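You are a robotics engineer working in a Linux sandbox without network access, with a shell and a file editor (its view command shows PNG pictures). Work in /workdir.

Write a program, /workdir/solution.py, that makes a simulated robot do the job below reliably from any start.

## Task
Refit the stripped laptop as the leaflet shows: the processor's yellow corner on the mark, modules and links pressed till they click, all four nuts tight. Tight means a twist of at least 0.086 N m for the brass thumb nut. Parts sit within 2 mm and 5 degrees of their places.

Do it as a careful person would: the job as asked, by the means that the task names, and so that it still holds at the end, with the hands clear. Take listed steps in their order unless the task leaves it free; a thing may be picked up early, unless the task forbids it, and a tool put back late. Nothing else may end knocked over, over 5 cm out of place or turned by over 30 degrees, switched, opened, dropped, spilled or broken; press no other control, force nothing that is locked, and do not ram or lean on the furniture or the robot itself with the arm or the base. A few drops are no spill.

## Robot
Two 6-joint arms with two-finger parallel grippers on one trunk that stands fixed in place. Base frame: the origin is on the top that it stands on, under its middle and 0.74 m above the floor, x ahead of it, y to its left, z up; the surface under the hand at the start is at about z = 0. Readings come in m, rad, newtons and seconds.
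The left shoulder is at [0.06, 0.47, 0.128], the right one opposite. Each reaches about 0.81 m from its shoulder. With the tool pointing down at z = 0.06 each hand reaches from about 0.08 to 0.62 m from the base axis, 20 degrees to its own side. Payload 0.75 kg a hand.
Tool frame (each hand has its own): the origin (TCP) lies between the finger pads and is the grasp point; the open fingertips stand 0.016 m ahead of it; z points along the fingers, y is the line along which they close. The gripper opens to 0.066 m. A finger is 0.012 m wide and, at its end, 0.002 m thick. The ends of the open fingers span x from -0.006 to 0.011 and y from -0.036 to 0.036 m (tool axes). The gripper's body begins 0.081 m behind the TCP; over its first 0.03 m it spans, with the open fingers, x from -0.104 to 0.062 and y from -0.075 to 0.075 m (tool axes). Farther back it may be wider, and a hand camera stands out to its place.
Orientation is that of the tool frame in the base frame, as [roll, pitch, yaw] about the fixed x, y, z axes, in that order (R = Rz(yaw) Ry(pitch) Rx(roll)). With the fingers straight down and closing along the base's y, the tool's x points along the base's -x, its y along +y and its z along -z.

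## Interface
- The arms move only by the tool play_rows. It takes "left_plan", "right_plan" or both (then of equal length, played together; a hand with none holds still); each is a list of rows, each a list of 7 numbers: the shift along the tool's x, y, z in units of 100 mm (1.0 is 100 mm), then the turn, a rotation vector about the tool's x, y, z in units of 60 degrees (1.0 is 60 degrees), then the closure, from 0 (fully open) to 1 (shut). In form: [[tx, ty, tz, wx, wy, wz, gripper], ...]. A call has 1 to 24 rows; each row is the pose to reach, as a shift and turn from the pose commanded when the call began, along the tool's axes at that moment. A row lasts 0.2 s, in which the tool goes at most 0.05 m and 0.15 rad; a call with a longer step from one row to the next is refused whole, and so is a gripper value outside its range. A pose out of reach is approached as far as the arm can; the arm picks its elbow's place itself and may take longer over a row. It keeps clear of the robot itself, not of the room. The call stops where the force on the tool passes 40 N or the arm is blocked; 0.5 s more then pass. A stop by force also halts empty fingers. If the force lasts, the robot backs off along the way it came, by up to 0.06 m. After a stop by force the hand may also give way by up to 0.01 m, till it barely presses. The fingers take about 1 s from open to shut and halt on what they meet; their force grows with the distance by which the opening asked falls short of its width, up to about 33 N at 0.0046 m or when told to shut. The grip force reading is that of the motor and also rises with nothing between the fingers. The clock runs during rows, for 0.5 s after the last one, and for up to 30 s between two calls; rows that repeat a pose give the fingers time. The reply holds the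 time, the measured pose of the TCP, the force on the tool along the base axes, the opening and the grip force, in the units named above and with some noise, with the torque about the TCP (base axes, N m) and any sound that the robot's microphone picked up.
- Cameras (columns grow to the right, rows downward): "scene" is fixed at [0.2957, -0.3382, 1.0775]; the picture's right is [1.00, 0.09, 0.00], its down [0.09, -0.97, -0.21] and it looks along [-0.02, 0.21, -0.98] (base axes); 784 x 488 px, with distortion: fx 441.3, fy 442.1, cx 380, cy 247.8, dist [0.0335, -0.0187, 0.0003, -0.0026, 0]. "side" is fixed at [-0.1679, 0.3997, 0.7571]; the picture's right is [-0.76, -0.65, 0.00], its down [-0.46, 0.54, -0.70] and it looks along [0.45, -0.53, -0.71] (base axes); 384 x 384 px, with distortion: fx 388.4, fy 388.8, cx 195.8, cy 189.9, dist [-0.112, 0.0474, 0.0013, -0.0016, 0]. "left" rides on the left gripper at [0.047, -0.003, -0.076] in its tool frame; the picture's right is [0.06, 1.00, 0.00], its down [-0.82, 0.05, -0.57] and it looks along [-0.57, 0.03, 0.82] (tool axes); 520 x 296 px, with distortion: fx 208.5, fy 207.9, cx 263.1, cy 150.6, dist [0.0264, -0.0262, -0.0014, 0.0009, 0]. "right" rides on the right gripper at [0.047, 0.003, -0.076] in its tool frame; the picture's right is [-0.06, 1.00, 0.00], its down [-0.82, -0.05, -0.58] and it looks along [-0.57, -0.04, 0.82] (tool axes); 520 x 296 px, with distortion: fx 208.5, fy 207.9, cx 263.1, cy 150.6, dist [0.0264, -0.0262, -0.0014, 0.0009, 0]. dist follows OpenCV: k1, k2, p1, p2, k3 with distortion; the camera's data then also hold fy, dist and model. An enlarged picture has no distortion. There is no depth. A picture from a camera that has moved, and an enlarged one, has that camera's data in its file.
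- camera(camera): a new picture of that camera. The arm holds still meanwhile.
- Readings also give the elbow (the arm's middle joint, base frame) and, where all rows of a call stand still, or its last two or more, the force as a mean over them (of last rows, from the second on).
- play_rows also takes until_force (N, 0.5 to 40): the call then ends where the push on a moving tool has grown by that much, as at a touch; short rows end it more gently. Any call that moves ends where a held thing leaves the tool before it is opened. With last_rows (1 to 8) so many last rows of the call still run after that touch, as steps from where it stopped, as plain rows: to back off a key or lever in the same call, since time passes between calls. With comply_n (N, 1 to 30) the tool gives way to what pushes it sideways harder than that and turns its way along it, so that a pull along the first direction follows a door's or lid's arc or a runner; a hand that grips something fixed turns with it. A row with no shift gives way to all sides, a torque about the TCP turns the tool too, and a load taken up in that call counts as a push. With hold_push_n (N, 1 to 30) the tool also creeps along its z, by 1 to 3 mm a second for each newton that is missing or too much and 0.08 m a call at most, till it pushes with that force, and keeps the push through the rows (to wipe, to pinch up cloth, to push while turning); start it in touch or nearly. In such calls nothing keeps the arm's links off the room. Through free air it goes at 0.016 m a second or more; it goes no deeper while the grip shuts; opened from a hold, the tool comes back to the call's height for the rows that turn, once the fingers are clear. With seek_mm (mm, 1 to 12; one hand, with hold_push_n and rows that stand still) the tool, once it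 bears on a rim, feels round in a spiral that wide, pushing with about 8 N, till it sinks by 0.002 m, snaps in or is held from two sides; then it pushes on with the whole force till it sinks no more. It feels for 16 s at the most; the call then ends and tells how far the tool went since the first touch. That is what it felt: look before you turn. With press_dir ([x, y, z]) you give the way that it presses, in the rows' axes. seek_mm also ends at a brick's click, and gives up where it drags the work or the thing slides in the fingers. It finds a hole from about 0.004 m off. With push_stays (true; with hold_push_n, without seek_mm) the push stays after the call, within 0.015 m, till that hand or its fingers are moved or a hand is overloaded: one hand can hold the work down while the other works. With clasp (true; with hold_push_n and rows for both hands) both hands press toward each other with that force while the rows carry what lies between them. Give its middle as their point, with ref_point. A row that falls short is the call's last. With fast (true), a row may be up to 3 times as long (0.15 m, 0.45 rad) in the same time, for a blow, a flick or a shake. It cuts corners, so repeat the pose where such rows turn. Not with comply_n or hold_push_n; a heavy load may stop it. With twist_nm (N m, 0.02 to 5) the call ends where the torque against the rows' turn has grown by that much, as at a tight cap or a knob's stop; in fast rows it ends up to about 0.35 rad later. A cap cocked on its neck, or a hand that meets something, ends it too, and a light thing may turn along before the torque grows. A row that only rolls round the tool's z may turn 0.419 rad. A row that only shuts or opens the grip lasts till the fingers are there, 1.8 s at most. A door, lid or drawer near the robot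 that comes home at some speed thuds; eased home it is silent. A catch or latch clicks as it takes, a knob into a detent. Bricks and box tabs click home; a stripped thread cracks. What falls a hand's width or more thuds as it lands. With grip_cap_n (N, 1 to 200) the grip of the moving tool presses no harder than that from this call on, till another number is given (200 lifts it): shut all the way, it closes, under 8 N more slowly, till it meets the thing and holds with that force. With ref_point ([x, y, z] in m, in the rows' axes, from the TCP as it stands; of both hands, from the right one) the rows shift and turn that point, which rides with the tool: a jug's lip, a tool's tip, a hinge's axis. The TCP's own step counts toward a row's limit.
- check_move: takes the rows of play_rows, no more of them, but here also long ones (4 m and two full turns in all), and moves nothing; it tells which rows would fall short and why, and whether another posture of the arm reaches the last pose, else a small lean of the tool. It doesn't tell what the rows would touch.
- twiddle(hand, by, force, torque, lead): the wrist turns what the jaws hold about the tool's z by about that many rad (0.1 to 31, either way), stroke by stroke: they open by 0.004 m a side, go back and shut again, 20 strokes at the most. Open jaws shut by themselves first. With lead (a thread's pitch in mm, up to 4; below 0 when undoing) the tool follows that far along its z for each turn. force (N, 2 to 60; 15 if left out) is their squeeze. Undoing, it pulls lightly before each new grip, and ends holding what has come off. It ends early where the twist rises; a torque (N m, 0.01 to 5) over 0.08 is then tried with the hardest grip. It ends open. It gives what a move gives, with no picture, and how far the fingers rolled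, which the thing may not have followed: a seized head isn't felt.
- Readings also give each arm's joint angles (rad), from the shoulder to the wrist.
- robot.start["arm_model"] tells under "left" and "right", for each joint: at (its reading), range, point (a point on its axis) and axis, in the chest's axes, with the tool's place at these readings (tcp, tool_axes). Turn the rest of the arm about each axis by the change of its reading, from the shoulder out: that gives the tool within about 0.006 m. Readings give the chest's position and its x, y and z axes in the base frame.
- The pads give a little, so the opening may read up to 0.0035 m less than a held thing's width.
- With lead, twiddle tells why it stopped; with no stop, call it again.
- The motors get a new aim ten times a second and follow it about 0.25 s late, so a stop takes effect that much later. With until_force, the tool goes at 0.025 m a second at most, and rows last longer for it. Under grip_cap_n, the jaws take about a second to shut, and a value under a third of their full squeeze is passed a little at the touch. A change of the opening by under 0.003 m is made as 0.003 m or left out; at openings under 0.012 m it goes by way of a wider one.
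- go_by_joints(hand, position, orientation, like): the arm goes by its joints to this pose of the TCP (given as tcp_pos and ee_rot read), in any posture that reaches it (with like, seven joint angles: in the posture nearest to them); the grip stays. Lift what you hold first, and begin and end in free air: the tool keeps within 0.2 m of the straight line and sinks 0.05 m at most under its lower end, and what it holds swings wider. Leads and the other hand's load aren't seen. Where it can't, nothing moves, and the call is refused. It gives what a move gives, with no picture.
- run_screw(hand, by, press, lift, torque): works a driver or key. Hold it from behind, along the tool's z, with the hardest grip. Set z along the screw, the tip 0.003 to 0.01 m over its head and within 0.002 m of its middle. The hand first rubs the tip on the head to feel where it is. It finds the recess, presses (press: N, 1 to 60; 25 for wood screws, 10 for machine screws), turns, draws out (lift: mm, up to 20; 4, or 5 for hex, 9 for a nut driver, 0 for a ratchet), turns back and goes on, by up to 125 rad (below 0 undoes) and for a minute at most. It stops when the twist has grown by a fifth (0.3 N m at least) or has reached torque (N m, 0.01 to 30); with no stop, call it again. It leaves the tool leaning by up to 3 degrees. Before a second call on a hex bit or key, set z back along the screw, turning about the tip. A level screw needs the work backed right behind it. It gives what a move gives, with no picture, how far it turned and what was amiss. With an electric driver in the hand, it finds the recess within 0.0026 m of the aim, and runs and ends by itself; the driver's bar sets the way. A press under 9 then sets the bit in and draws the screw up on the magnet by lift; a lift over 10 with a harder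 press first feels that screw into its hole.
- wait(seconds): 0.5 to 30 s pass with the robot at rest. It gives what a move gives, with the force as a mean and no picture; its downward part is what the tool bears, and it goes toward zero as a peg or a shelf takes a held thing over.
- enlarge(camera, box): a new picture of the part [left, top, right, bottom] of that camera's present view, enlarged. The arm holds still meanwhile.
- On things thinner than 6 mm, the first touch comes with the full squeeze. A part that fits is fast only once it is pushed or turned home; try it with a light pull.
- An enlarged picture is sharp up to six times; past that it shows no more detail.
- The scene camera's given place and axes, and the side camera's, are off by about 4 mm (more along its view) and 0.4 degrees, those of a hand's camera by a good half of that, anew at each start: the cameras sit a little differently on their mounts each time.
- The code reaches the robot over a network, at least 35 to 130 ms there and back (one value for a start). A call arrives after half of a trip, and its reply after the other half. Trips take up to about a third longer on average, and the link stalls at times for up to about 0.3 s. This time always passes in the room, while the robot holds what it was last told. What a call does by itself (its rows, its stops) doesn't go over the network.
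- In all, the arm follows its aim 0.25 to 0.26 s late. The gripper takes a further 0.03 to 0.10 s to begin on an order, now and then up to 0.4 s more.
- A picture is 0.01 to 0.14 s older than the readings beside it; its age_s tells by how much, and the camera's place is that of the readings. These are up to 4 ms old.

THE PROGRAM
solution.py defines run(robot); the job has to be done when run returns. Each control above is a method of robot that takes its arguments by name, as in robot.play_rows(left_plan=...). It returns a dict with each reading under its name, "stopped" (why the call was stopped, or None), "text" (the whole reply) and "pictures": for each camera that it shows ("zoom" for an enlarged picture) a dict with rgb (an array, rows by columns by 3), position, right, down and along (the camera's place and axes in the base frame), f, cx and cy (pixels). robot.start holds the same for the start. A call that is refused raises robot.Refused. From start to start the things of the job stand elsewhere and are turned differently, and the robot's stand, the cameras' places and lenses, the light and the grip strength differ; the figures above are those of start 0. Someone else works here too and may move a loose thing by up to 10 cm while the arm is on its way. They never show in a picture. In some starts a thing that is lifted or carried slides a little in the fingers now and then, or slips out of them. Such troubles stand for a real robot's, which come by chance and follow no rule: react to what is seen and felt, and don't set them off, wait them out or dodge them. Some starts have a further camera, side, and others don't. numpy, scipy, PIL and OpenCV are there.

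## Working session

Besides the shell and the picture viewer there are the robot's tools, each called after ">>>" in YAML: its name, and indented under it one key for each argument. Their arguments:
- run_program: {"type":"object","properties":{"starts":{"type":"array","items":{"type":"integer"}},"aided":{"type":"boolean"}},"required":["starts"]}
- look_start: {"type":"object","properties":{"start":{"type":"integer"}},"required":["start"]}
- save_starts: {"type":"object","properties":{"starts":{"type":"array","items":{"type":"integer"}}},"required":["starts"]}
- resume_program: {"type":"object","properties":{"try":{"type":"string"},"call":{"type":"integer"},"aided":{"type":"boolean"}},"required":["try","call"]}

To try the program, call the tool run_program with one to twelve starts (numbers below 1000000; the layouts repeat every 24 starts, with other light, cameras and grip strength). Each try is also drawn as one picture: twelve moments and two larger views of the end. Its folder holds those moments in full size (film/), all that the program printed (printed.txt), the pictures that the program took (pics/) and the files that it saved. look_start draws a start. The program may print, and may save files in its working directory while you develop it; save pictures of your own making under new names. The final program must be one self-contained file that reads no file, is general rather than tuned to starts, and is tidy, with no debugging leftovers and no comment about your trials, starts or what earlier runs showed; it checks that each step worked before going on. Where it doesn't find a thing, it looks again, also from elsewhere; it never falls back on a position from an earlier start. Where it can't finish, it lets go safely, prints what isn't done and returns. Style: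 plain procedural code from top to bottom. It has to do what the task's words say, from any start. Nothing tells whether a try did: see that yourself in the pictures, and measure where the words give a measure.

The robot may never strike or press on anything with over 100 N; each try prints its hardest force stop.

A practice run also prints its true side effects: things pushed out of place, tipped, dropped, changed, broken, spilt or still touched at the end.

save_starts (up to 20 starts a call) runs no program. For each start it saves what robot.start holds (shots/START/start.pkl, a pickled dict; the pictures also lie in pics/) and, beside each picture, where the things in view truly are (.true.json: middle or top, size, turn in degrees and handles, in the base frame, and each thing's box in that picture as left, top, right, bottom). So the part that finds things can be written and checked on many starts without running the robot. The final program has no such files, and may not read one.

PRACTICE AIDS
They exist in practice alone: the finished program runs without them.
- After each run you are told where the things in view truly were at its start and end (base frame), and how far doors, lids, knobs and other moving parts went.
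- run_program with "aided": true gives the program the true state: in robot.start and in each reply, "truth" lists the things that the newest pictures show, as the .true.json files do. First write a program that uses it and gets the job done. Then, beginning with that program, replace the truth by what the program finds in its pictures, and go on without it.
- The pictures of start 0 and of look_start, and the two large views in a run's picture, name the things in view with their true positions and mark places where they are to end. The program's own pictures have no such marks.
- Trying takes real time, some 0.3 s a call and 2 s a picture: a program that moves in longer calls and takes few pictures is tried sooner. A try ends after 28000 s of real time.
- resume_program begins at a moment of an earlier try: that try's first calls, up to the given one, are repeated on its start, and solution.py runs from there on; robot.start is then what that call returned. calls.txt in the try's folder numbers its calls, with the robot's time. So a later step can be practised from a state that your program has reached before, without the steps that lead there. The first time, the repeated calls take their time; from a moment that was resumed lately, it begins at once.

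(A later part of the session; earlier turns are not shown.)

```bash
cd /workdir && ls -la . src dev runs | head -120 && wc -l src/*.py
```

```text
.:
total 144
drwxr-xr-x 10 agent agent  4096 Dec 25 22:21 .
drwxr-xr-x 22 root  root   4096 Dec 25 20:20 ..
drwx------  3 agent agent  4096 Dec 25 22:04 .config
drwxr-xr-x  2 agent agent  4096 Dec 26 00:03 __pycache__
-rwxr-xr-x  1 agent agent   201 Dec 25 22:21 dbg.sh
drwxr-xr-x  2 agent agent  4096 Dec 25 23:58 dev
-rwxr-xr-x  1 agent agent    44 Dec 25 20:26 mk.sh
drwxr-xr-x  2 agent agent  4096 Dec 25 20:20 pics
drwxr-xr-x 39 agent agent  4096 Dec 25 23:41 runs
drwxr-xr-x 26 agent agent  4096 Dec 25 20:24 shots
-rw-r--r--  1 agent agent 86000 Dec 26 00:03 solution.py
drwxr-xr-x  2 agent agent  4096 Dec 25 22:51 src
drwxr-xr-x  3 agent agent  4096 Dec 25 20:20 start0
-rw-r--r--  1 agent agent   655 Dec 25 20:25 tab.py

dev:
total 876
drwxr-xr-x  2 agent agent   4096 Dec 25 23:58 .
drwxr-xr-x 10 agent agent   4096 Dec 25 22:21 ..
-rw-r--r--  1 agent agent   2972 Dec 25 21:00 arm.py
-rw-r--r--  1 agent agent   3036 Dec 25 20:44 ba.py
-rw-r--r--  1 agent agent   8979 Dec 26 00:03 dbg.py
-rw-r--r--  1 agent agent   1723 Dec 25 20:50 e1.py
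-rw-r--r--  1 agent agent    725 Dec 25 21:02 e2.py
-rw-r--r--  1 agent agent   2641 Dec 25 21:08 e3.py
-rw-r--r--  1 agent agent   1233 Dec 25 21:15 e4.py
-rw-r--r--  1 agent agent    860 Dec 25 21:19 e5.py
-rw-r--r--  1 agent agent   1583 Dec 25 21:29 e6.py
-rw-r--r--  1 agent agent   1225 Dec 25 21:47 e7.py
-rw-r--r--  1 agent agent   1052 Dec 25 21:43 e8.py
-rw-r--r--  1 agent agent    426 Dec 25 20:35 kin.py
-rw-r--r--  1 agent agent   1525 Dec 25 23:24 lib.py
-rw-r--r--  1 agent agent   4891 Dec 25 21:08 lib0.py
-rw-r--r--  1 agent agent    700 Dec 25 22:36 m.py
-rw-r--r--  1 agent agent    478 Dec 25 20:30 mont.py
-rw-r--r--  1 agent agent   1604 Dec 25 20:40 ortho.py
-rw-r--r--  1 agent agent   7829 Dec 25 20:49 par.py
-rw-r--r--  1 agent agent   1113 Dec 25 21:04 plot.py
-rw-r--r--  1 agent agent   1410 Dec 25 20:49 sceneT.pkl
-rw-r--r--  1 agent agent    556 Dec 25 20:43 t1.py
-rw-r--r--  1 agent agent   1136 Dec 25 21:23 t10.py
-rw-r--r--  1 agent agent    867 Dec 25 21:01 t11.py
-rw-r--r--  1 agent agent   2614 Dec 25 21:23 t12.py
-rw-r--r--  1 agent agent    897 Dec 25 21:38 t13.py
-rw-r--r--  1 agent agent   2109 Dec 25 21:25 t14.py
-rw-r--r--  1 agent agent    889 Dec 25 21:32 t15.py
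-rw-r--r--  1 agent agent   1128 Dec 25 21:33 t16.py
-rw-r--r--  1 agent agent   1179 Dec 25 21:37 t17.py
-rw-r--r--  1 agent agent    565 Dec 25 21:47 t18.py
-rw-r--r--  1 agent agent    313 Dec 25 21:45 t19.py
-rw-r--r--  1 agent agent    996 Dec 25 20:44 t2.py
-rw-r--r--  1 agent agent   1499 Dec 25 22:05 t20.py
-rw-r--r--  1 agent agent   1486 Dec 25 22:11 t20p.py
-rw-r--r--  1 agent agent   2384 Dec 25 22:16 t21.py
-rw-r--r--  1 agent agent   1211 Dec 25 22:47 t22.py
-rw-r--r--  1 agent agent    763 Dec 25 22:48 t23.py
-rw-r--r--  1 agent agent   1206 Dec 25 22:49 t24.py
-rw-r--r--  1 agent agent    938 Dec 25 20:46 t3.py
-rw-r--r--  1 agent agent    677 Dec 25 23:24 t30.py
-rw-r--r--  1 agent agent   1498 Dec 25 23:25 t31.py
-rw-r--r--  1 agent agent    466 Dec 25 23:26 t32.py
-rw-r--r--  1 agent agent   1219 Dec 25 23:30 t33.py
-rw-r--r--  1 agent agent   1270 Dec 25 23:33 t34.py
-rw-r--r--  1 agent agent   1365 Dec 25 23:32 t35.py
-rw-r--r--  1 agent agent    765 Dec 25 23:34 t36.py
-rw-r--r--  1 agent agent   1038 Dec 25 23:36 t37.py
-rw-r--r--  1 agent agent   2539 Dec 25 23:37 t38.py
-rw-r--r--  1 agent agent   2331 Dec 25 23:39 t39.py
-rw-r--r--  1 agent agent   1398 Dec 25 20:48 t4.py
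-rw-r--r--  1 agent agent    720 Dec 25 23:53 t40.py
-rw-r--r--  1 agent agent   1246 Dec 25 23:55 t41.py
-rw-r--r--  1 agent agent   1974 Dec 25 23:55 t42.py
-rw-r--r--  1 agent agent   1213 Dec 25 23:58 t43.py
-rw-r--r--  1 agent agent   1325 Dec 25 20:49 t5.py
-rw-r--r--  1 agent agent   1374 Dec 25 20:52 t6.py
-rw-r--r--  1 agent agent   1952 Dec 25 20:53 t7.py
-rw-r--r--  1 agent agent   1949 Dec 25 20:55 t8.py
-rw-r--r--  1 agent agent   1919 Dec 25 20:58 t9.py
-rw-r--r--  1 agent agent   6543 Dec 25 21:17 val.json
-rw-r--r--  1 agent agent   6106 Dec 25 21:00 val2.json
-rw-r--r--  1 agent agent 374449 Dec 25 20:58 wrist.pkl
-rw-r--r--  1 agent agent 232567 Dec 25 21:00 wrist2.pkl
-rw-r--r--  1 agent agent   3270 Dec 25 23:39 x1.py

runs:
total 224
drwxr-xr-x 39 agent agent  4096 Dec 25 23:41 .
drwxr-xr-x 10 agent agent  4096 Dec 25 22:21 ..
drwxr-xr-x  4 agent agent  4096 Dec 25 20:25 003_start14
drwxr-xr-x  4 agent agent  4096 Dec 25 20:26 004_start14
drwxr-xr-x  4 agent agent  4096 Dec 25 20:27 005_start14
drwxr-xr-x  4 agent agent  4096 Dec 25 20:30 006_start14
drwxr-xr-x  4 agent agent  4096 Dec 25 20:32 007_start14
drwxr-xr-x  4 agent agent  4096 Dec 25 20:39 008_start0
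drwxr-xr-x  4 agent agent 12288 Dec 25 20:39 008_start2
drwxr-xr-x  4 agent agent 12288 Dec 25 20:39 008_start8
drwxr-xr-x  4 agent agent  4096 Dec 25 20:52 009_start14
drwxr-xr-x  4 agent agent  4096 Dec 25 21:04 010_start14
drwxr-xr-x  4 agent agent  4096 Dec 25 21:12 011_start14
drwxr-xr-x  4 agent agent  4096 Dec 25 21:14 012_start14
drwxr-xr-x  4 agent agent  4096 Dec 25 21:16 013_start14
drwxr-xr-x  4 agent agent  4096 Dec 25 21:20 014_start14
drwxr-xr-x  4 agent agent  4096 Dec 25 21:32 015_start1
drwxr-xr-x  4 agent agent  4096 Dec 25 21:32 015_start14
drwxr-xr-x  4 agent agent  4096 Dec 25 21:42 016_start1
drwxr-xr-x  4 agent agent  4096 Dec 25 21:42 016_start14
drwxr-xr-x  4 agent agent  4096 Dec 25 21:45 017_start14
drwxr-xr-x  4 agent agent  4096 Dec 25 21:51 018_start1
drwxr-xr-x  4 agent agent  4096 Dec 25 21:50 018_start14
drwxr-xr-x  4 agent agent  4096 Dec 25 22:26 019_start14
drwxr-xr-x  4 agent agent  4096 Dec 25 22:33 020_start14
drwxr-xr-x  4 agent agent  4096 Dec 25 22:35 020_start3
drwxr-xr-x  4 agent agent  4096 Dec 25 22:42 021_start14
drwxr-xr-x  4 agent agent  4096 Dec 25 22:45 021_start3
drwxr-xr-x  4 agent agent  4096 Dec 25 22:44 021_start5
drwxr-xr-x  4 agent agent 20480 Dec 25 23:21 022_start14
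drwxr-xr-x  4 agent agent  4096 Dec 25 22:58 022_start2
  334 src/a_vision.py
  180 src/b_models.py
  208 src/c_arm.py
  161 src/d_seeing.py
  216 src/e_planning.py
  103 src/f_finding.py
  335 src/g_job.py
 1537 total
```

```bash
cd /workdir && cat src/a_vision.py src/b_models.py
```

```text
from contextlib import suppress

import cv2
import numpy as np
from scipy import fft
from scipy.spatial.transform import Rotation

MM = 0.001
DEG = np.pi / 180


# ------------------------------------------------------------------ poses

def pose(place=(0, 0, 0), turn=(0, 0, 0)):
    """A 4 x 4 pose from a place and a rotation vector or matrix."""
    out = np.eye(4)
    turn = np.asarray(turn, float)
    out[:3, :3] = turn if turn.ndim == 2 else cv2.Rodrigues(turn)[0]
    out[:3, 3] = place
    return out


def inverse(a):
    return pose(-a[:3, :3].T @ a[:3, 3], a[:3, :3].T)


def carry(a, points):
    return np.asarray(points, float) @ a[:3, :3].T + a[:3, 3]


def turn_of(a):
    return Rotation.from_matrix(a[:3, :3]).as_rotvec()


def gap(a, b):
    """Shift and turn that lead from pose a to pose b, in a's axes."""
    between = inverse(a) @ b
    return np.r_[between[:3, 3], turn_of(between)]


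def heading(a):
    return np.arctan2(a[1, 0] - a[0, 1], a[0, 0] + a[1, 1])


def tilt_of(a):
    return np.arccos(np.clip(a[2, 2], -1, 1))


def norm(v):
    return float(np.linalg.norm(v))


# ------------------------------------------------------------------ shapes

def box(u, v, wide, deep, corner=0.0):
    """Outline of a rectangle, with round corners if asked."""
    arc = np.linspace(0, np.pi / 2, 4) if corner else np.zeros(1)
    points = []
    for k, (a, b) in enumerate([(1, 1), (-1, 1), (-1, -1), (1, -1)]):
        middle = np.array([u + a * (wide / 2 - corner), v + b * (deep / 2 - corner)])
        points += [middle + corner * np.array([np.cos(t), np.sin(t)]) for t in arc + k * np.pi / 2]
    return np.array(points)


def disc(u, v, radius, deep=None, start=0, end=360):
    """Outline of a circle or ellipse, or a stretch of it."""
    t = np.radians(np.arange(start, min(end + 1, start + 360), 7.5))
    return np.c_[u + radius * np.cos(t), v + (deep or radius) * np.sin(t)]


def shape(prisms, spacing=1.0, ground=(135, 140, 150, 1)):
    """A model from (outline, foot, top, colour) prisms in mm, with points spaced along its edges.

    A colour with a fourth number is that of a shiny face or an unknown ground, which may look like anything."""
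    walls, samples, colours = [], [], []
    for k, (outline, foot, top, colour) in enumerate(sorted(prisms, key=lambda p: p[2])):
        ring = np.pad(np.r_[outline, outline[:1]], [(0, 0), (0, 3 - len(outline[0]))]).astype(float)
        run = np.r_[0, np.cumsum(np.linalg.norm(np.diff(ring, axis=0), axis=1))]
        count = max(6, round(run[-1] / spacing))
        along = (np.arange(count) + 0.5) * run[-1] / count
        side = np.searchsorted(run, along) - 1
        way = (ring[side + 1] - ring[side]) / (run[side + 1] - run[side])[:, None]
        spot = ring[side] + way * (along - run[side])[:, None]
        for level, face in [(top, 2 * k)] + [(foot, 2 * k + 1)] * int(top > foot):
            samples.append(np.c_[(spot + [0, 0, level]) * MM, way, np.full((count, 2), [face, (top - foot) * MM])])
        cuts = np.unique(np.r_[run[:-1], np.arange(0, run[-1] - 1, 20.0)])
        fine = np.array([np.interp(cuts, run, axis) for axis in ring.T]).T
        onward = np.roll(fine, -1, axis=0)
        walls.append(np.stack([fine + [0, 0, top], onward + [0, 0, top], onward + [0, 0, foot], fine + [0, 0, foot]], 1))
        colours += [colour, [0.55 * c for c in colour]]
    colours.append(ground)
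    samples, ends, walls = np.vstack(samples), np.cumsum([len(wall) for wall in walls]), np.vstack(walls) * MM
    return {"walls": walls, "runs": list(zip(np.r_[0, ends[:-1]], ends)), "low": walls.min(axis=(0, 1)),
            "high": walls.max(axis=(0, 1)), "points": samples[:, :3], "ways": samples[:, 3:6],
            "faces": samples[:, 6].astype(int), "drops": samples[:, 7:], "colours": np.array([c[:3] for c in colours], float),
            "shiny": np.array([len(c) > 3 for c in colours])}


# ------------------------------------------------------------------ pictures

def as_view(picture):
    """A picture without distortion, with its camera's pose."""
    axes = np.array([picture["right"], picture["down"], picture["along"]], float).T
    return {"rgb": np.asarray(picture["rgb"], np.float32), "f": float(picture["f"]),
            "centre": np.array([picture["cx"], picture["cy"]], float) - 0.5,
            "pose": pose(picture["position"], Rotation.from_matrix(axes).as_matrix())}


def shrunk(view, times):
    if times <= 1:
        return view
    rgb = view["rgb"][:view["rgb"].shape[0] // times * times, :view["rgb"].shape[1] // times * times]
    rgb = cv2.resize(rgb, None, fx=1 / times, fy=1 / times, interpolation=cv2.INTER_AREA)
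    return dict(view, rgb=rgb, f=view["f"] / times, centre=(view["centre"] + 0.5) / times - 0.5)


def pixels(view, seen):
    """Pixels of points given in the camera's frame."""
    return seen[..., :2] / np.maximum(seen[..., 2:], 0.004) * view["f"] + view["centre"]


def project(view, points):
    return pixels(view, carry(inverse(view["pose"]), points))


def sample(image, where, outside=0):
    where = np.asarray(where, np.float32)
    return cv2.remap(image, where[..., 0], where[..., 1], cv2.INTER_LINEAR, borderValue=outside)


def fill(canvas, outlines, value):
    cv2.fillPoly(canvas, (outlines * 16 + 0.5).astype(np.int32), value, shift=4)


def paint(view, model, place, canvas=None, value=None):
    """Which face of the model each pixel shows (-1: none); with value, its silhouette in that value."""
    if canvas is None:
        canvas = np.full(view["rgb"].shape[:2], -1, np.int16)
    seen = carry(inverse(view["pose"]) @ place, model["walls"])
    walls = np.clip(pixels(view, seen), -8000, 8000)
    along, drop = walls[:, 1] - walls[:, 0], walls[:, 3] - walls[:, 0]
    facing = along[:, 0] * drop[:, 1] > along[:, 1] * drop[:, 0]
    shown = (seen[:, 0, 2] > 0.004) & (walls.max(axis=1) > -200).all(axis=1)
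    for k, (first, last) in enumerate(model["runs"]):
        if shown[first:last].any():
            if facing[first:last].any():
                fill(canvas, walls[first:last][facing[first:last]], 2 * k + 1 if value is None else value)
            fill(canvas, walls[None, first:last, 0], 2 * k if value is None else value)
    return canvas


def hidden_pixels(view, covers):
    """Where the fingers, or the given (model, pose) pairs, are in the way."""
    hidden = np.zeros(view["rgb"].shape[:2], np.int16)
    for other, other_place in covers:
        paint(view, other, other_place, hidden, 1)
    for points in view.get("blind", ()):
        fill(hidden, cv2.convexHull(pixels(view, points).astype(np.float32))[None, :, 0], 1)
    return cv2.dilate(hidden, np.ones((7, 7), np.uint8)) > 0


def visible_edges(view, model, place, covers):
    """The model's edge points that the view should show, with the faces on both sides of each."""
    faces = paint(view, model, place)
    faces[hidden_pixels(view, covers)] = -2
    seen_from = inverse(view["pose"]) @ place
    seen = carry(seen_from, model["points"])
    spot = pixels(view, seen)
    way = pixels(view, seen + 1e-4 * model["ways"] @ seen_from[:3, :3].T) - spot
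    out = np.c_[-way[:, 1], way[:, 0]] / (np.linalg.norm(way, axis=1, keepdims=True) + 1e-12)
    keep = np.flatnonzero((seen[:, 2] > 0.02) & (spot > 4).all(axis=1)
                          & (spot < np.array(faces.shape[::-1]) - 5).all(axis=1))

    def face_at(offset):
        at = np.round(spot[keep] + offset * out[keep]).astype(int)
        return faces[at[:, 1], at[:, 0]]

    own = model["faces"][keep]
    top = own - own % 2
    wall = np.einsum("mi,mi->m", pixels(view, seen - model["drops"] * seen_from[:3, 2]) - spot, out)[keep]
    inner, outer, beyond = face_at(-1.7), face_at(1.7), face_at(3.0)
    good = np.where(own == top, (wall < 0.3) | (wall > 3), wall >= 0.3) & ((inner == own) | (inner == top))
    good &= (outer != own) & (outer != top) & (outer != -2) & (beyond != -2)
    return keep[good], spot[keep[good]], out[keep[good]], inner[good], outer[good]


def edge_matches(view, model, place, covers, reach):
    """For each visible edge point: where across the edge the picture has steps, and how well each suits."""
    index, spot, out, inner, outer = visible_edges(view, model, place, covers)
    colours = np.log(model["colours"] + 12)
    step = colours[inner] - colours[outer]
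    size = np.linalg.norm(step, axis=1)
    known = ~model["shiny"][inner] & ~model["shiny"][outer]
    use = np.flatnonzero(~known | (size > 0.3))
    use = use[np.linspace(0, len(use) - 1, min(len(use), 900)).astype(int)]
    if len(use) < 6:
        return None
    index, spot, out, inner, outer, step, size, known = [a[use] for a in (index, spot, out, inner, outer, step, size, known)]
    offsets = np.arange(-reach - 2, reach + 2.1, 0.5)
    line = spot[:, None] + offsets[None, :, None] * out[:, None]
    aside = np.c_[-out[:, 1], out[:, 0]][:, None]
    profile = sum(sample(view["rgb"], line + k * aside) for k in (-1, 0, 1)) / 3
    inside = ((line >= 0) & (line <= np.array(view["rgb"].shape[1::-1]) - 1)).all(axis=2)
    slope = np.linalg.norm(profile[:, 1:-3] + profile[:, :-4] - profile[:, 3:-1] - profile[:, 4:], axis=2)
    before, here, after = slope[:, 1:-3], slope[:, 2:-2], slope[:, 3:-1]
    peak = (here > before) & (here >= after) & inside[:, :-8] & inside[:, 8:]
    shift = offsets[4:-4] + 0.25 * (after - before) / np.maximum(2 * here - before - after, 1e-6) * peak
    found = np.log(profile[:, :-8] + 12) - np.log(profile[:, 8:] + 12)
    strength = np.linalg.norm(found, axis=2)
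    agree = np.einsum("mlc,mc->ml", found, step / (size[:, None] + 1e-9)) / (strength + 1e-9)
    wanted = np.where(known, np.clip(0.45 * size, 0.15, 1.0), 0.35)[:, None]
    suits = np.clip(strength / wanted - 0.25, 0, 1) * np.where(known[:, None], np.clip(agree, 0, 1) ** 3, 0.8) * peak
    weight = np.where(inner % 2 == 1, 0.3, np.where(outer == inner + 1, 0.5, 1.0))
    return {"view": view, "index": index, "points": model["points"][index], "spot": spot, "out": out,
            "shift": shift, "suits": suits, "weight": weight}


def edge_terms(match, place, spread):
    """Residuals in pixels, their weights and their derivatives by a shift and turn in the model's axes."""
    view = match["view"]
    seen_from = inverse(view["pose"]) @ place
    seen = carry(seen_from, match["points"])
    moved = np.einsum("mi,mi->m", pixels(view, seen) - match["spot"], match["out"])
    off = match["shift"] - moved[:, None]
    score = match["suits"] / (1 + (off / spread) ** 2) ** 2
    best = (np.arange(len(off)), score.argmax(axis=1))
    pull = np.c_[match["out"], -np.einsum("mi,mi->m", match["out"], seen[:, :2]) / seen[:, 2]] * view["f"] / seen[:, 2:]
    pull = pull @ seen_from[:3, :3]
    return off[best], score[best] * match["weight"], np.c_[pull, np.cross(match["points"], pull)]


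def fit(views, model, guess, doubt, search, covers=(), prior=None):
    """Fit the model's edges to the views.

    doubt: how far the pose may be from prior (else from guess), as shifts and turns in the model's axes,
    or as their covariance.
    search: how far (m) an edge may lie from where the guess puts it.
    Returns the pose, the share of the edges that were found, and the pose's information matrix."""
    place, prior = guess, guess if prior is None else prior
    stiffness = np.linalg.inv(doubt if np.ndim(doubt) == 2 else np.diag(np.square(doubt)))
    share, knowledge = 0.0, np.zeros((6, 6))
    for reach_m in [search / 2.2 ** k for k in range(4) if search / 2.2 ** k > 0.5 * MM] + [0.0, 0.0]:
        matches = []
        for view in views:
            distance = max(0.08, min(view["pose"][2, 3] / 0.8, norm(view["pose"][:3, 3] - place[:3, 3])))
            reach = max(2.5, reach_m * view["f"] / distance)
            times = int(np.ceil(reach / 9))
            match = edge_matches(shrunk(view, times), model, place, covers, np.ceil(reach / times))
            if match:
                matches.append((match, reach / times))
        if not matches:
            return guess, 0.0, np.zeros((6, 6))
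        for narrowing in (1.0, 0.7, 0.5, 0.35, 0.25, 0.25):
            knowledge, drive, hits, total = np.zeros((6, 6)), np.zeros(6), 0.0, 0.0
            for match, reach in matches:
                spread = max(0.8, reach * narrowing)
                off, weight, slope = edge_terms(match, place, spread)
                hits += (np.minimum(2 * weight, match["weight"])).sum()
                total += match["weight"].sum()
                weight = weight / spread ** 2 * min(1.0, 300 / len(off))
                knowledge += slope.T @ (slope * weight[:, None])
                drive += slope.T @ (off * weight)
            change = np.linalg.solve(knowledge + stiffness, drive + stiffness @ gap(place, prior))
            place = place @ pose(change[:3], change[3:])
            share = hits / (total + 10)
    return place, share, knowledge


def plan_view(view, middle, reach, grain):
    """The view as seen on the level plane through middle, up to reach (x, y) from it, at grain metres a pixel."""
    half = np.ceil(np.asarray(reach) / grain).astype(int)
    eye = view["pose"][:3, 3]
    plan = {"pose": pose(eye, np.diag([1.0, -1.0, -1.0])), "f": (eye[2] - middle[2]) / grain,
            "centre": half + (eye[:2] - middle[:2]) * [1, -1] / grain}
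    columns, rows = np.meshgrid(np.arange(-half[0], half[0] + 1), np.arange(-half[1], half[1] + 1))
    plan["ground"] = middle + np.stack([columns, -rows, 0 * rows], axis=-1) * grain
    source = shrunk(view, int(grain * view["f"] / norm(eye - middle)))
    where = project(source, plan["ground"])
    plan["rgb"] = sample(source["rgb"], where)
    plan["shown"] = ((where > 0) & (where < np.array(source["rgb"].shape[1::-1]) - 1)).all(axis=2)
    return plan


def tints(rgb):
    """Two hue channels and a weak brightness channel."""
    red, green, blue = np.moveaxis(np.log(np.asarray(rgb, np.float32) + 15), -1, 0)
    return np.stack([red - green, blue - green, (red + green + blue) * 0.17], axis=-1)


def ridges(rgb):
    """The direction of edges as a doubled angle, with a strength that saturates."""
    logs = np.log(rgb + 15)
    across, down = cv2.Sobel(logs, -1, 1, 0, scale=1 / 4), cv2.Sobel(logs, -1, 0, 1, scale=1 / 4)
    doubled = np.stack([(across ** 2 - down ** 2).sum(axis=2), 2 * (across * down).sum(axis=2)], axis=-1)
    return doubled / (np.linalg.norm(doubled, axis=2, keepdims=True) + 0.12)


def likely_places(view, model, rest, reach, turns, count, fineness):
    """Poses near rest, turned about the vertical, at which the view looks like the model; the likeliest first."""
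    size = model["high"] - model["low"]
    grain = max(norm(size[:2]) / fineness, 0.7 * MM)
    corners = carry(pose(turn=rest[:3, :3]), [model["low"], model["high"]])
    middle = rest[:3, 3] + [0, 0, corners[:, 2].max()]
    half = int(0.5 * (norm(size) + 2 * norm((model["high"] + model["low"])[:2] / 2)) / grain) + 2
    plan = plan_view(view, middle, np.asarray(reach) * np.ones(2) + half * grain, grain)
    if not plan["shown"].any():
        return []
    shown = cv2.erode(plan["shown"].astype(np.uint8), np.ones((3, 3), np.uint8))[..., None]
    tint, padded = tints(plan["rgb"]), [fft.next_fast_len(length, True) for length in shown.shape[:2]]
    spectrum = fft.rfft2(np.dstack([ridges(plan["rgb"]) * shown, tint, (tint ** 2).sum(axis=2)]), padded, (0, 1))
    offset = plan["centre"] - np.array(shown.shape[1::-1]) // 2 + half
    stamp = {"pose": plan["pose"], "f": plan["f"] * 2, "centre": offset * 2 + 0.5, "rgb": np.zeros((4 * half + 2,) * 2)}
    palette = model["colours"].astype(np.float32)
    best, best_turn = -9.0, 0.0
    for turn in turns:
        faces = paint(stamp, model, pose(rest[:3, 3], Rotation.from_rotvec([0, 0, turn]).as_matrix() @ rest[:3, :3]))
        rgb = cv2.resize(palette[faces], None, fx=0.5, fy=0.5, interpolation=cv2.INTER_AREA)
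        body = cv2.resize((faces >= 0).astype(np.float32), None, fx=0.5, fy=0.5, interpolation=cv2.INTER_AREA) ** 4
        body = (body / body.sum())[..., None]
        outline, wanted = ridges(rgb), tints(rgb)
        template = np.dstack([outline / np.linalg.norm(outline, axis=2).sum(), -2 * wanted * body, body])
        product = np.add.reduceat(spectrum * fft.rfft2(template, padded, (0, 1)).conj(), [0, 2], axis=2)
        sums = fft.irfft2(product, padded, (0, 1))[:len(shown) - 2 * half, :shown.shape[1] - 2 * half]
        score = sums[..., 0] - 0.8 * np.sqrt(np.maximum(sums[..., 1] + (wanted ** 2 * body).sum(), 0) + 0.03)
        best, best_turn = np.maximum(score, best), np.where(score > best, turn, best_turn)
    best[shown[half:-half, half:-half, 0] == 0] = -9.0
    places = []
    while len(places) < count and best.max() > -0.3:
        row, column = np.unravel_index(best.argmax(), best.shape)
        turn = Rotation.from_rotvec([0, 0, best_turn[row, column]]).as_matrix()
        at = np.r_[plan["ground"][row + half, column + half, :2], rest[2, 3]]
        places.append((pose(at, turn @ rest[:3, :3]), float(best.max())))
        cv2.circle(best, (int(column), int(row)), max(2, int(0.7 * size[:2].min() / grain)), -9.0, -1)
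    return places


# ------------------------------------------------------------------ what the things look like
# Lengths are in mm. u runs to the right and v away from the reader of the leaflet; a part's foot is at height 0.

GREY, DARK, BLACK, WHITE = (115, 116, 124), (58, 60, 64), (30, 30, 33), (200, 198, 195)
GREEN, RED, BLUE, YELLOW, COPPER = (38, 86, 62), (180, 52, 50), (45, 90, 160), (200, 165, 40), (145, 78, 38)
STEEL, BRASS = (140, 140, 150, 1), (180, 140, 50, 1)
FLOOR, BOARD, RIM, SOCKET, BOSS, NUT_FOOT, STUD_TIP = 17.0, 19.5, 21.9, 22.6, 26.6, 29.8, 36.6
SINK_STUDS, BATTERY_STUDS = [(33, 46), (-33, 46)], [(101, -70), (-101, -70)]


def decal(outline, height, colour, layer=1):
    return outline, height + 0.02 * layer, height + 0.02 * layer, colour


def ear(u, v, radius, hole, foot, top, colour):
    return [(disc(u, v, radius), foot, top, colour), decal(disc(u, v, hole), top, STEEL)]


def socket(outline, foot, colour):
    return [(outline, foot, SOCKET, BLACK), decal(outline, SOCKET, colour)]


def mat_prisms():
    return [(box(0, 46, 860, 330, 8), 0, 8, WHITE)]


def laptop_prisms():
    outer, inner = box(0, 0, 329.8, 227.8, 8.5), box(0, 0, 324.1, 222.1, 5.8)
    board = [(84, 110), (-84, 110), (-84, 30), (-161, 30), (-161, -38), (-12, -38), (-12, -31), (96, -31), (96, 30),
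             (84, 30)]
    prisms = [(outer, FLOOR, FLOOR, GREY), (np.r_[outer, outer[:1], inner[:1], inner[::-1]], FLOOR, RIM, DARK),
              (np.array(board), FLOOR, BOARD, GREEN), *socket(box(0, -23, 22, 12), BOARD, RED),
              *socket(box(89, 11, 12, 14), BOARD, YELLOW), *socket(box(120, -31, 30, 22), FLOOR, WHITE),
              *socket(box(0, 62, 37.5, 37.5), BOARD, WHITE)]
    for side in (-1, 1):
        prisms += [decal(disc(120 * side, 66, 27), FLOOR, DARK), decal(box(138 * side, -76, 34, 58, 3), FLOOR, DARK),
                   *socket(box(40 * side, 11, 68, 30), BOARD, WHITE), *socket(box(-119, 19 * side - 4, 78, 22), BOARD, WHITE)]
        prisms += [(box(u * side, 44, 7.8, 7.8, 1), BOARD, 22.4, (85, 85, 88)) for u in (54, 66)]
    for u, v in SINK_STUDS + BATTERY_STUDS:
        prisms += [(disc(u, v, 4), BOARD if v > 0 else FLOOR, BOSS, STEEL), (disc(u, v, 1.8), BOSS, 35.0, STEEL)]
    return prisms


def laptop_shape(prisms):
    """The laptop's model, without the inner edge of its rim: that is lost in a shadow whose border looks like it."""
    model = shape(prisms, 1.5, (150, 155, 160))
    u, v, height = np.abs(model["points"].T) / MM
    keep = ~np.isclose(height, RIM) | (u > 162.5) | (v > 111.5)
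    return dict(model, **{key: model[key][keep] for key in ("points", "ways", "faces", "drops")})


def speaker_prisms(side, mark):
    return [(box(0, 0, 33.7, 57.5, 2.6), 0, 12, DARK), decal(box(0, 26.5, 26, 2.8), 12, mark),
            decal(disc(0, -11.2, 14.6), 12, (85, 87, 82)), decal(disc(0, -11.2, 11.5), 12, (35, 35, 38, 1), 2),
            decal(disc(0, 16, 12.5, 8.8), 12, (35, 35, 38, 1)),
            *ear(8 * side, 33, 4.6, 2, 0, 3.1, mark), *ear(-21 * side, -24, 4.6, 2, 0, 3.1, mark)]


def fan_prisms():
    return [(np.r_[[(28, 31), (-28, 31)], disc(0, 0, 28, start=180)], 0, 12, STEEL), decal(disc(0, 0, 20), 12, BLACK),
            *ear(27, -22, 5, 2, 0, 3.1, (42, 42, 45)), *ear(-27, -22, 5, 2, 0, 3.1, (42, 42, 45))]


def port_prisms():
    return [(box(0, 0, 58, 34, 1.5), 0, 2.6, (85, 48, 135)), (box(-24, 0, 9, 14), 2.6, 5.4, YELLOW),
            (box(19, 9, 19.8, 14.3), 2.6, 9.8, STEEL), (box(19, -9, 19.8, 14.3), 2.6, 9.8, STEEL),
            *ear(13, 21, 4.8, 2, 0, 2.62, BRASS), *ear(-19, -21, 4.8, 2, 0, 2.62, BRASS)]


def processor_prisms():
    corner = np.array([(0, 0), (7.4, 0), (0, 7.4)])
    return [(box(0, 0, 37.6, 37.6), 0, 1.3, GREEN), (box(0, 0, 29.9, 29.9, 2.5), 1.3, 4.3, STEEL),
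            decal(corner - 18.4, 1.3, YELLOW), decal(corner - 14.05, 4.3, YELLOW)]


def sink_prisms():
    u = np.r_[22, np.linspace(32, 98, 13), 146]
    t = np.clip((u - 32) / 66, 0, 1)
    middle, slope = np.c_[u, 4 + 38 * t * t * (3 - 2 * t)], 38 * 6 * t * (1 - t) / 66
    aside = 4.5 * np.c_[-slope, np.ones(len(u))] / np.hypot(slope, 1)[:, None]
    pipe = np.r_[middle - aside, (middle + aside)[::-1]]
    prisms = [(box(0, 0, 44, 44, 2.8), 9.9, 12.3, COPPER), (box(0, 4, 43.6, 19.5, 2), 12.3, 18.6, (40, 41, 44)),
              (pipe, 12.3, 15.8, COPPER), ((pipe * [-1, 1])[::-1], 12.3, 15.8, COPPER)]
    for side in (-1, 1):
        prisms += [(box(119.5 * side, 42.5, 47.5, 9.6), 0, 12.2, BLACK), (box(25 * side, -16, 6, 8), 9.9, 12.35, STEEL),
                   *ear(33 * side, -16, 6.5, 2.4, 9.9, 12.4, STEEL)]
    return prisms


def radio_prisms():
    return [(box(0, 0, 30, 22), 0, 1.2, GREEN), decal(box(13, 0, 3.4, 18.7), 1.2, BRASS),
            (box(-2.2, 0, 23.9, 20.9, 1.2), 1.2, 4.9, WHITE), decal(box(-2.2, -3.9, 7.9, 7.9), 4.9, (100, 100, 100))]


def drive_prisms():
    return [(box(0, 0, 78, 22), 0, 1.2, (38, 38, 40)), decal(box(37, 0, 3.3, 18.8), 1.2, BRASS),
            (box(-3, 0, 69.3, 22), 1.2, 8, (160, 92, 35)), decal(box(-3, 0, 44.1, 7.1), 8, WHITE)]


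def memory_prisms():
    return [(box(0, 0, 68, 30), 0, 1.2, BLUE), decal(box(0, 13, 63, 3.4), 1.2, (130, 120, 110, 1)),
            (box(0, -2.3, 65.5, 24.8, 0.5), 1.2, 5.1, BLUE), decal(box(0, -2, 46, 11.1), 5.1, WHITE)]


def battery_prisms():
    prisms = [(box(0, 0, 183.2, 51.4, 1.8), 0, 13, (52, 52, 55)), decal(box(0, 0, 150.5, 40.3), 13, (175, 175, 172)),
              (box(0, 32, 22, 10), 1.6, 5.5, RED)]
    for side in (-1, 1):
        prisms += [(box(94.5 * side, 0, 7, 9.8), 10.1, 12.9, (52, 52, 55)),
                   *ear(101 * side, 0, 6.5, 2.4, 10.1, 12.95, (52, 52, 55))]
    return prisms


def link_prisms(wide, deep, colour, letter, ink):
    """A link, with the letter O of its print, which tells its ends apart."""
    u, v, radius = letter
    return [(box(0, 0, wide, deep, 1.4), 0, 8, colour), decal(disc(u, v, radius), 8, ink),
            decal(disc(u, v, radius - 0.82), 8, colour, 2)]


def nut_prisms():
    return [(disc(0, 0, 7.5), 0, 9, BRASS), decal(disc(0, 0, 2.3), 9, (50, 45, 35))]


def fingertips(opening):
    """The outline of the fingers as the hand camera sees it, before a brighter ground, in the tool's frame."""
    right = np.array([(15.0, 20.4, -24), (7.1, 2.5, 16), (7.5, 0, 16), (-2.7, 0, 16), (-17.3, 4.1, -24), (-10, 30, -24)])
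    right = right + [0, opening / MM / 2, 0]
    return shape([(box(0, 0, 2000, 2000) @ np.eye(2, 3) + [0, 0, 100], -0.01, -0.01, GREY), (right, 0, 0, BLACK),
                  (right[::-1] * [1, -1, 1], 0, 0, BLACK)], 0.4)


# Points in the tool's frame: what a finger hides from the hand camera, its tip, and the gripper's body.
FINGER_BULK = [MM * np.array([(-2.9, -0.2, 16.2), (7.8, -0.2, 16.2), (7.6, 2.7, 16.2), (-17.5, 3.7, -24), (15.5, 21, -24)]),
               MM * np.array([(-17.5, 3.7, -24), (10, 10, -6), (7, 48, -8), (-2, 68, -14), (-36, 110, -62), (-33, 2, -60)])]
FINGERTIP = MM * np.array([(x + spread * up, y + 0.45 * up * (y > 0), 16 - up) for up in (0, 6, 14)
                           for x, spread in ((-2.7, -0.36), (2.5, 0), (7.5, 0.2)) for y in (0, 2.2)])
GRIPPER_BODY = MM * np.array([(-104, 30, -95), (-104, -30, -95), (-104, 30, -135), (-104, -30, -135), (20, 75, -81),
                              (20, -75, -81), (-20, 75, -81), (-20, -75, -81), (64, 20, -76), (64, -20, -76),
                              (64, 0, -110), (0, 0, 16)])


def kind_of(prisms, seats, grips, entry, alike=(180,), pivot=(0, 0, 0), clicks=False):
    """seats: (u, v, height) in the laptop. entry: how far above its seat the part meets its pins or guides.
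    grips: (u, v, lowest and highest height of the fingertips, whether they close along u, width).
    alike: the turns about pivot after which it looks much the same."""
    return {"prisms": prisms, "model": shape(prisms, 0.6), "sole": shape([(prisms[0][0], 0, 0, GREY)], 50),
            "seats": seats, "grips": grips, "entry": entry * MM,
            "alike": np.radians(alike), "pivot": np.multiply(pivot, MM), "clicks": clicks}


def all_kinds():
    speaker_grips = [(0, v, 4, 8, True, 33.7) for v in (0, -8, 10)]
    kinds = {
        "blue speaker": kind_of(speaker_prisms(-1, BLUE), [(-138, -76, FLOOR)], speaker_grips + [(4, 0, 6, 8, False, 57.5)], 8.3),
        "red speaker": kind_of(speaker_prisms(1, RED), [(138, -76, FLOOR)], speaker_grips + [(-4, 0, 6, 8, False, 57.5)], 8.3),
        "fan": kind_of(fan_prisms(), [(-120, 66, FLOOR), (120, 66, FLOOR)],
                       [(0, 6, 4, 8, True, 56), (0, 1.5, 6, 8, False, 59)], 8.3, (90, 180, 270)),
        "port board": kind_of(port_prisms(), [(129, 11, FLOOR)], [(24, 0, 3.8, 6, False, 32.3)], 8.3),
        "processor": kind_of(processor_prisms(), [(0, 62, SOCKET)],
                             [(0, 0, -1, -0.5, along_u, 37.6) for along_u in (True, False)], 3, (90, 180, 270)),
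        "heat sink": kind_of(sink_prisms(), [(0, 62, FLOOR)], [(0, 4, 13.8, 15, False, 19.5)], 10, ()),
        "radio card": kind_of(radio_prisms(), [(120, -31, SOCKET)], [(-4, 0, 0.8, 2, False, 22)], 3, clicks=True),
        "drive": kind_of(drive_prisms(), [(-119, 15, SOCKET), (-119, -23, SOCKET)],
                         [(u, 0, 2.5, 4.5, False, 22) for u in (-2, -15, 12)], 3, clicks=True),
        "memory module": kind_of(memory_prisms(), [(-40, 11, SOCKET), (40, 11, SOCKET)],
                                 [(u, 0, -1, -0.5, False, 30) for u in (0, -14, 14)], 3, clicks=True),
        "battery": kind_of(battery_prisms(), [(0, -70, FLOOR)], [(0, 0, 7, 9, False, 51.4)], 10),
        "red link": kind_of(link_prisms(22, 25, RED, (0, -4.2, 1.8), WHITE), [(0, -30, SOCKET)],
                            [(0, 0, 2.5, 4.5, True, 22), (0, 0, 2.5, 4.5, False, 25)], 3, (90, 180, 270), clicks=True),
        "yellow link": kind_of(link_prisms(28, 14, YELLOW, (-4.2, 0, 2.2), BLACK), [(96.5, 11, SOCKET)],
                               [(0, 0, 2.5, 4.5, False, 14), (0, 0, 2.5, 4.5, True, 28)], 3, clicks=True),
        "nut": kind_of(nut_prisms(), [(u, v, STUD_TIP) for u, v in SINK_STUDS + BATTERY_STUDS],
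                       [(0, 0, 3, 5.5, False, 15)], 0, ()),
        "toppled nut": kind_of([decal(box(0, 0, 9, 15), 7.5, BRASS)], [], [(0, 0, 3.5, 5.5, False, 15)], 0, (90,))}
    for name, kind in kinds.items():
        kind.update(name=name.replace("toppled ", ""), round=name == "nut", toppled=name == "toppled nut")
    return kinds
```

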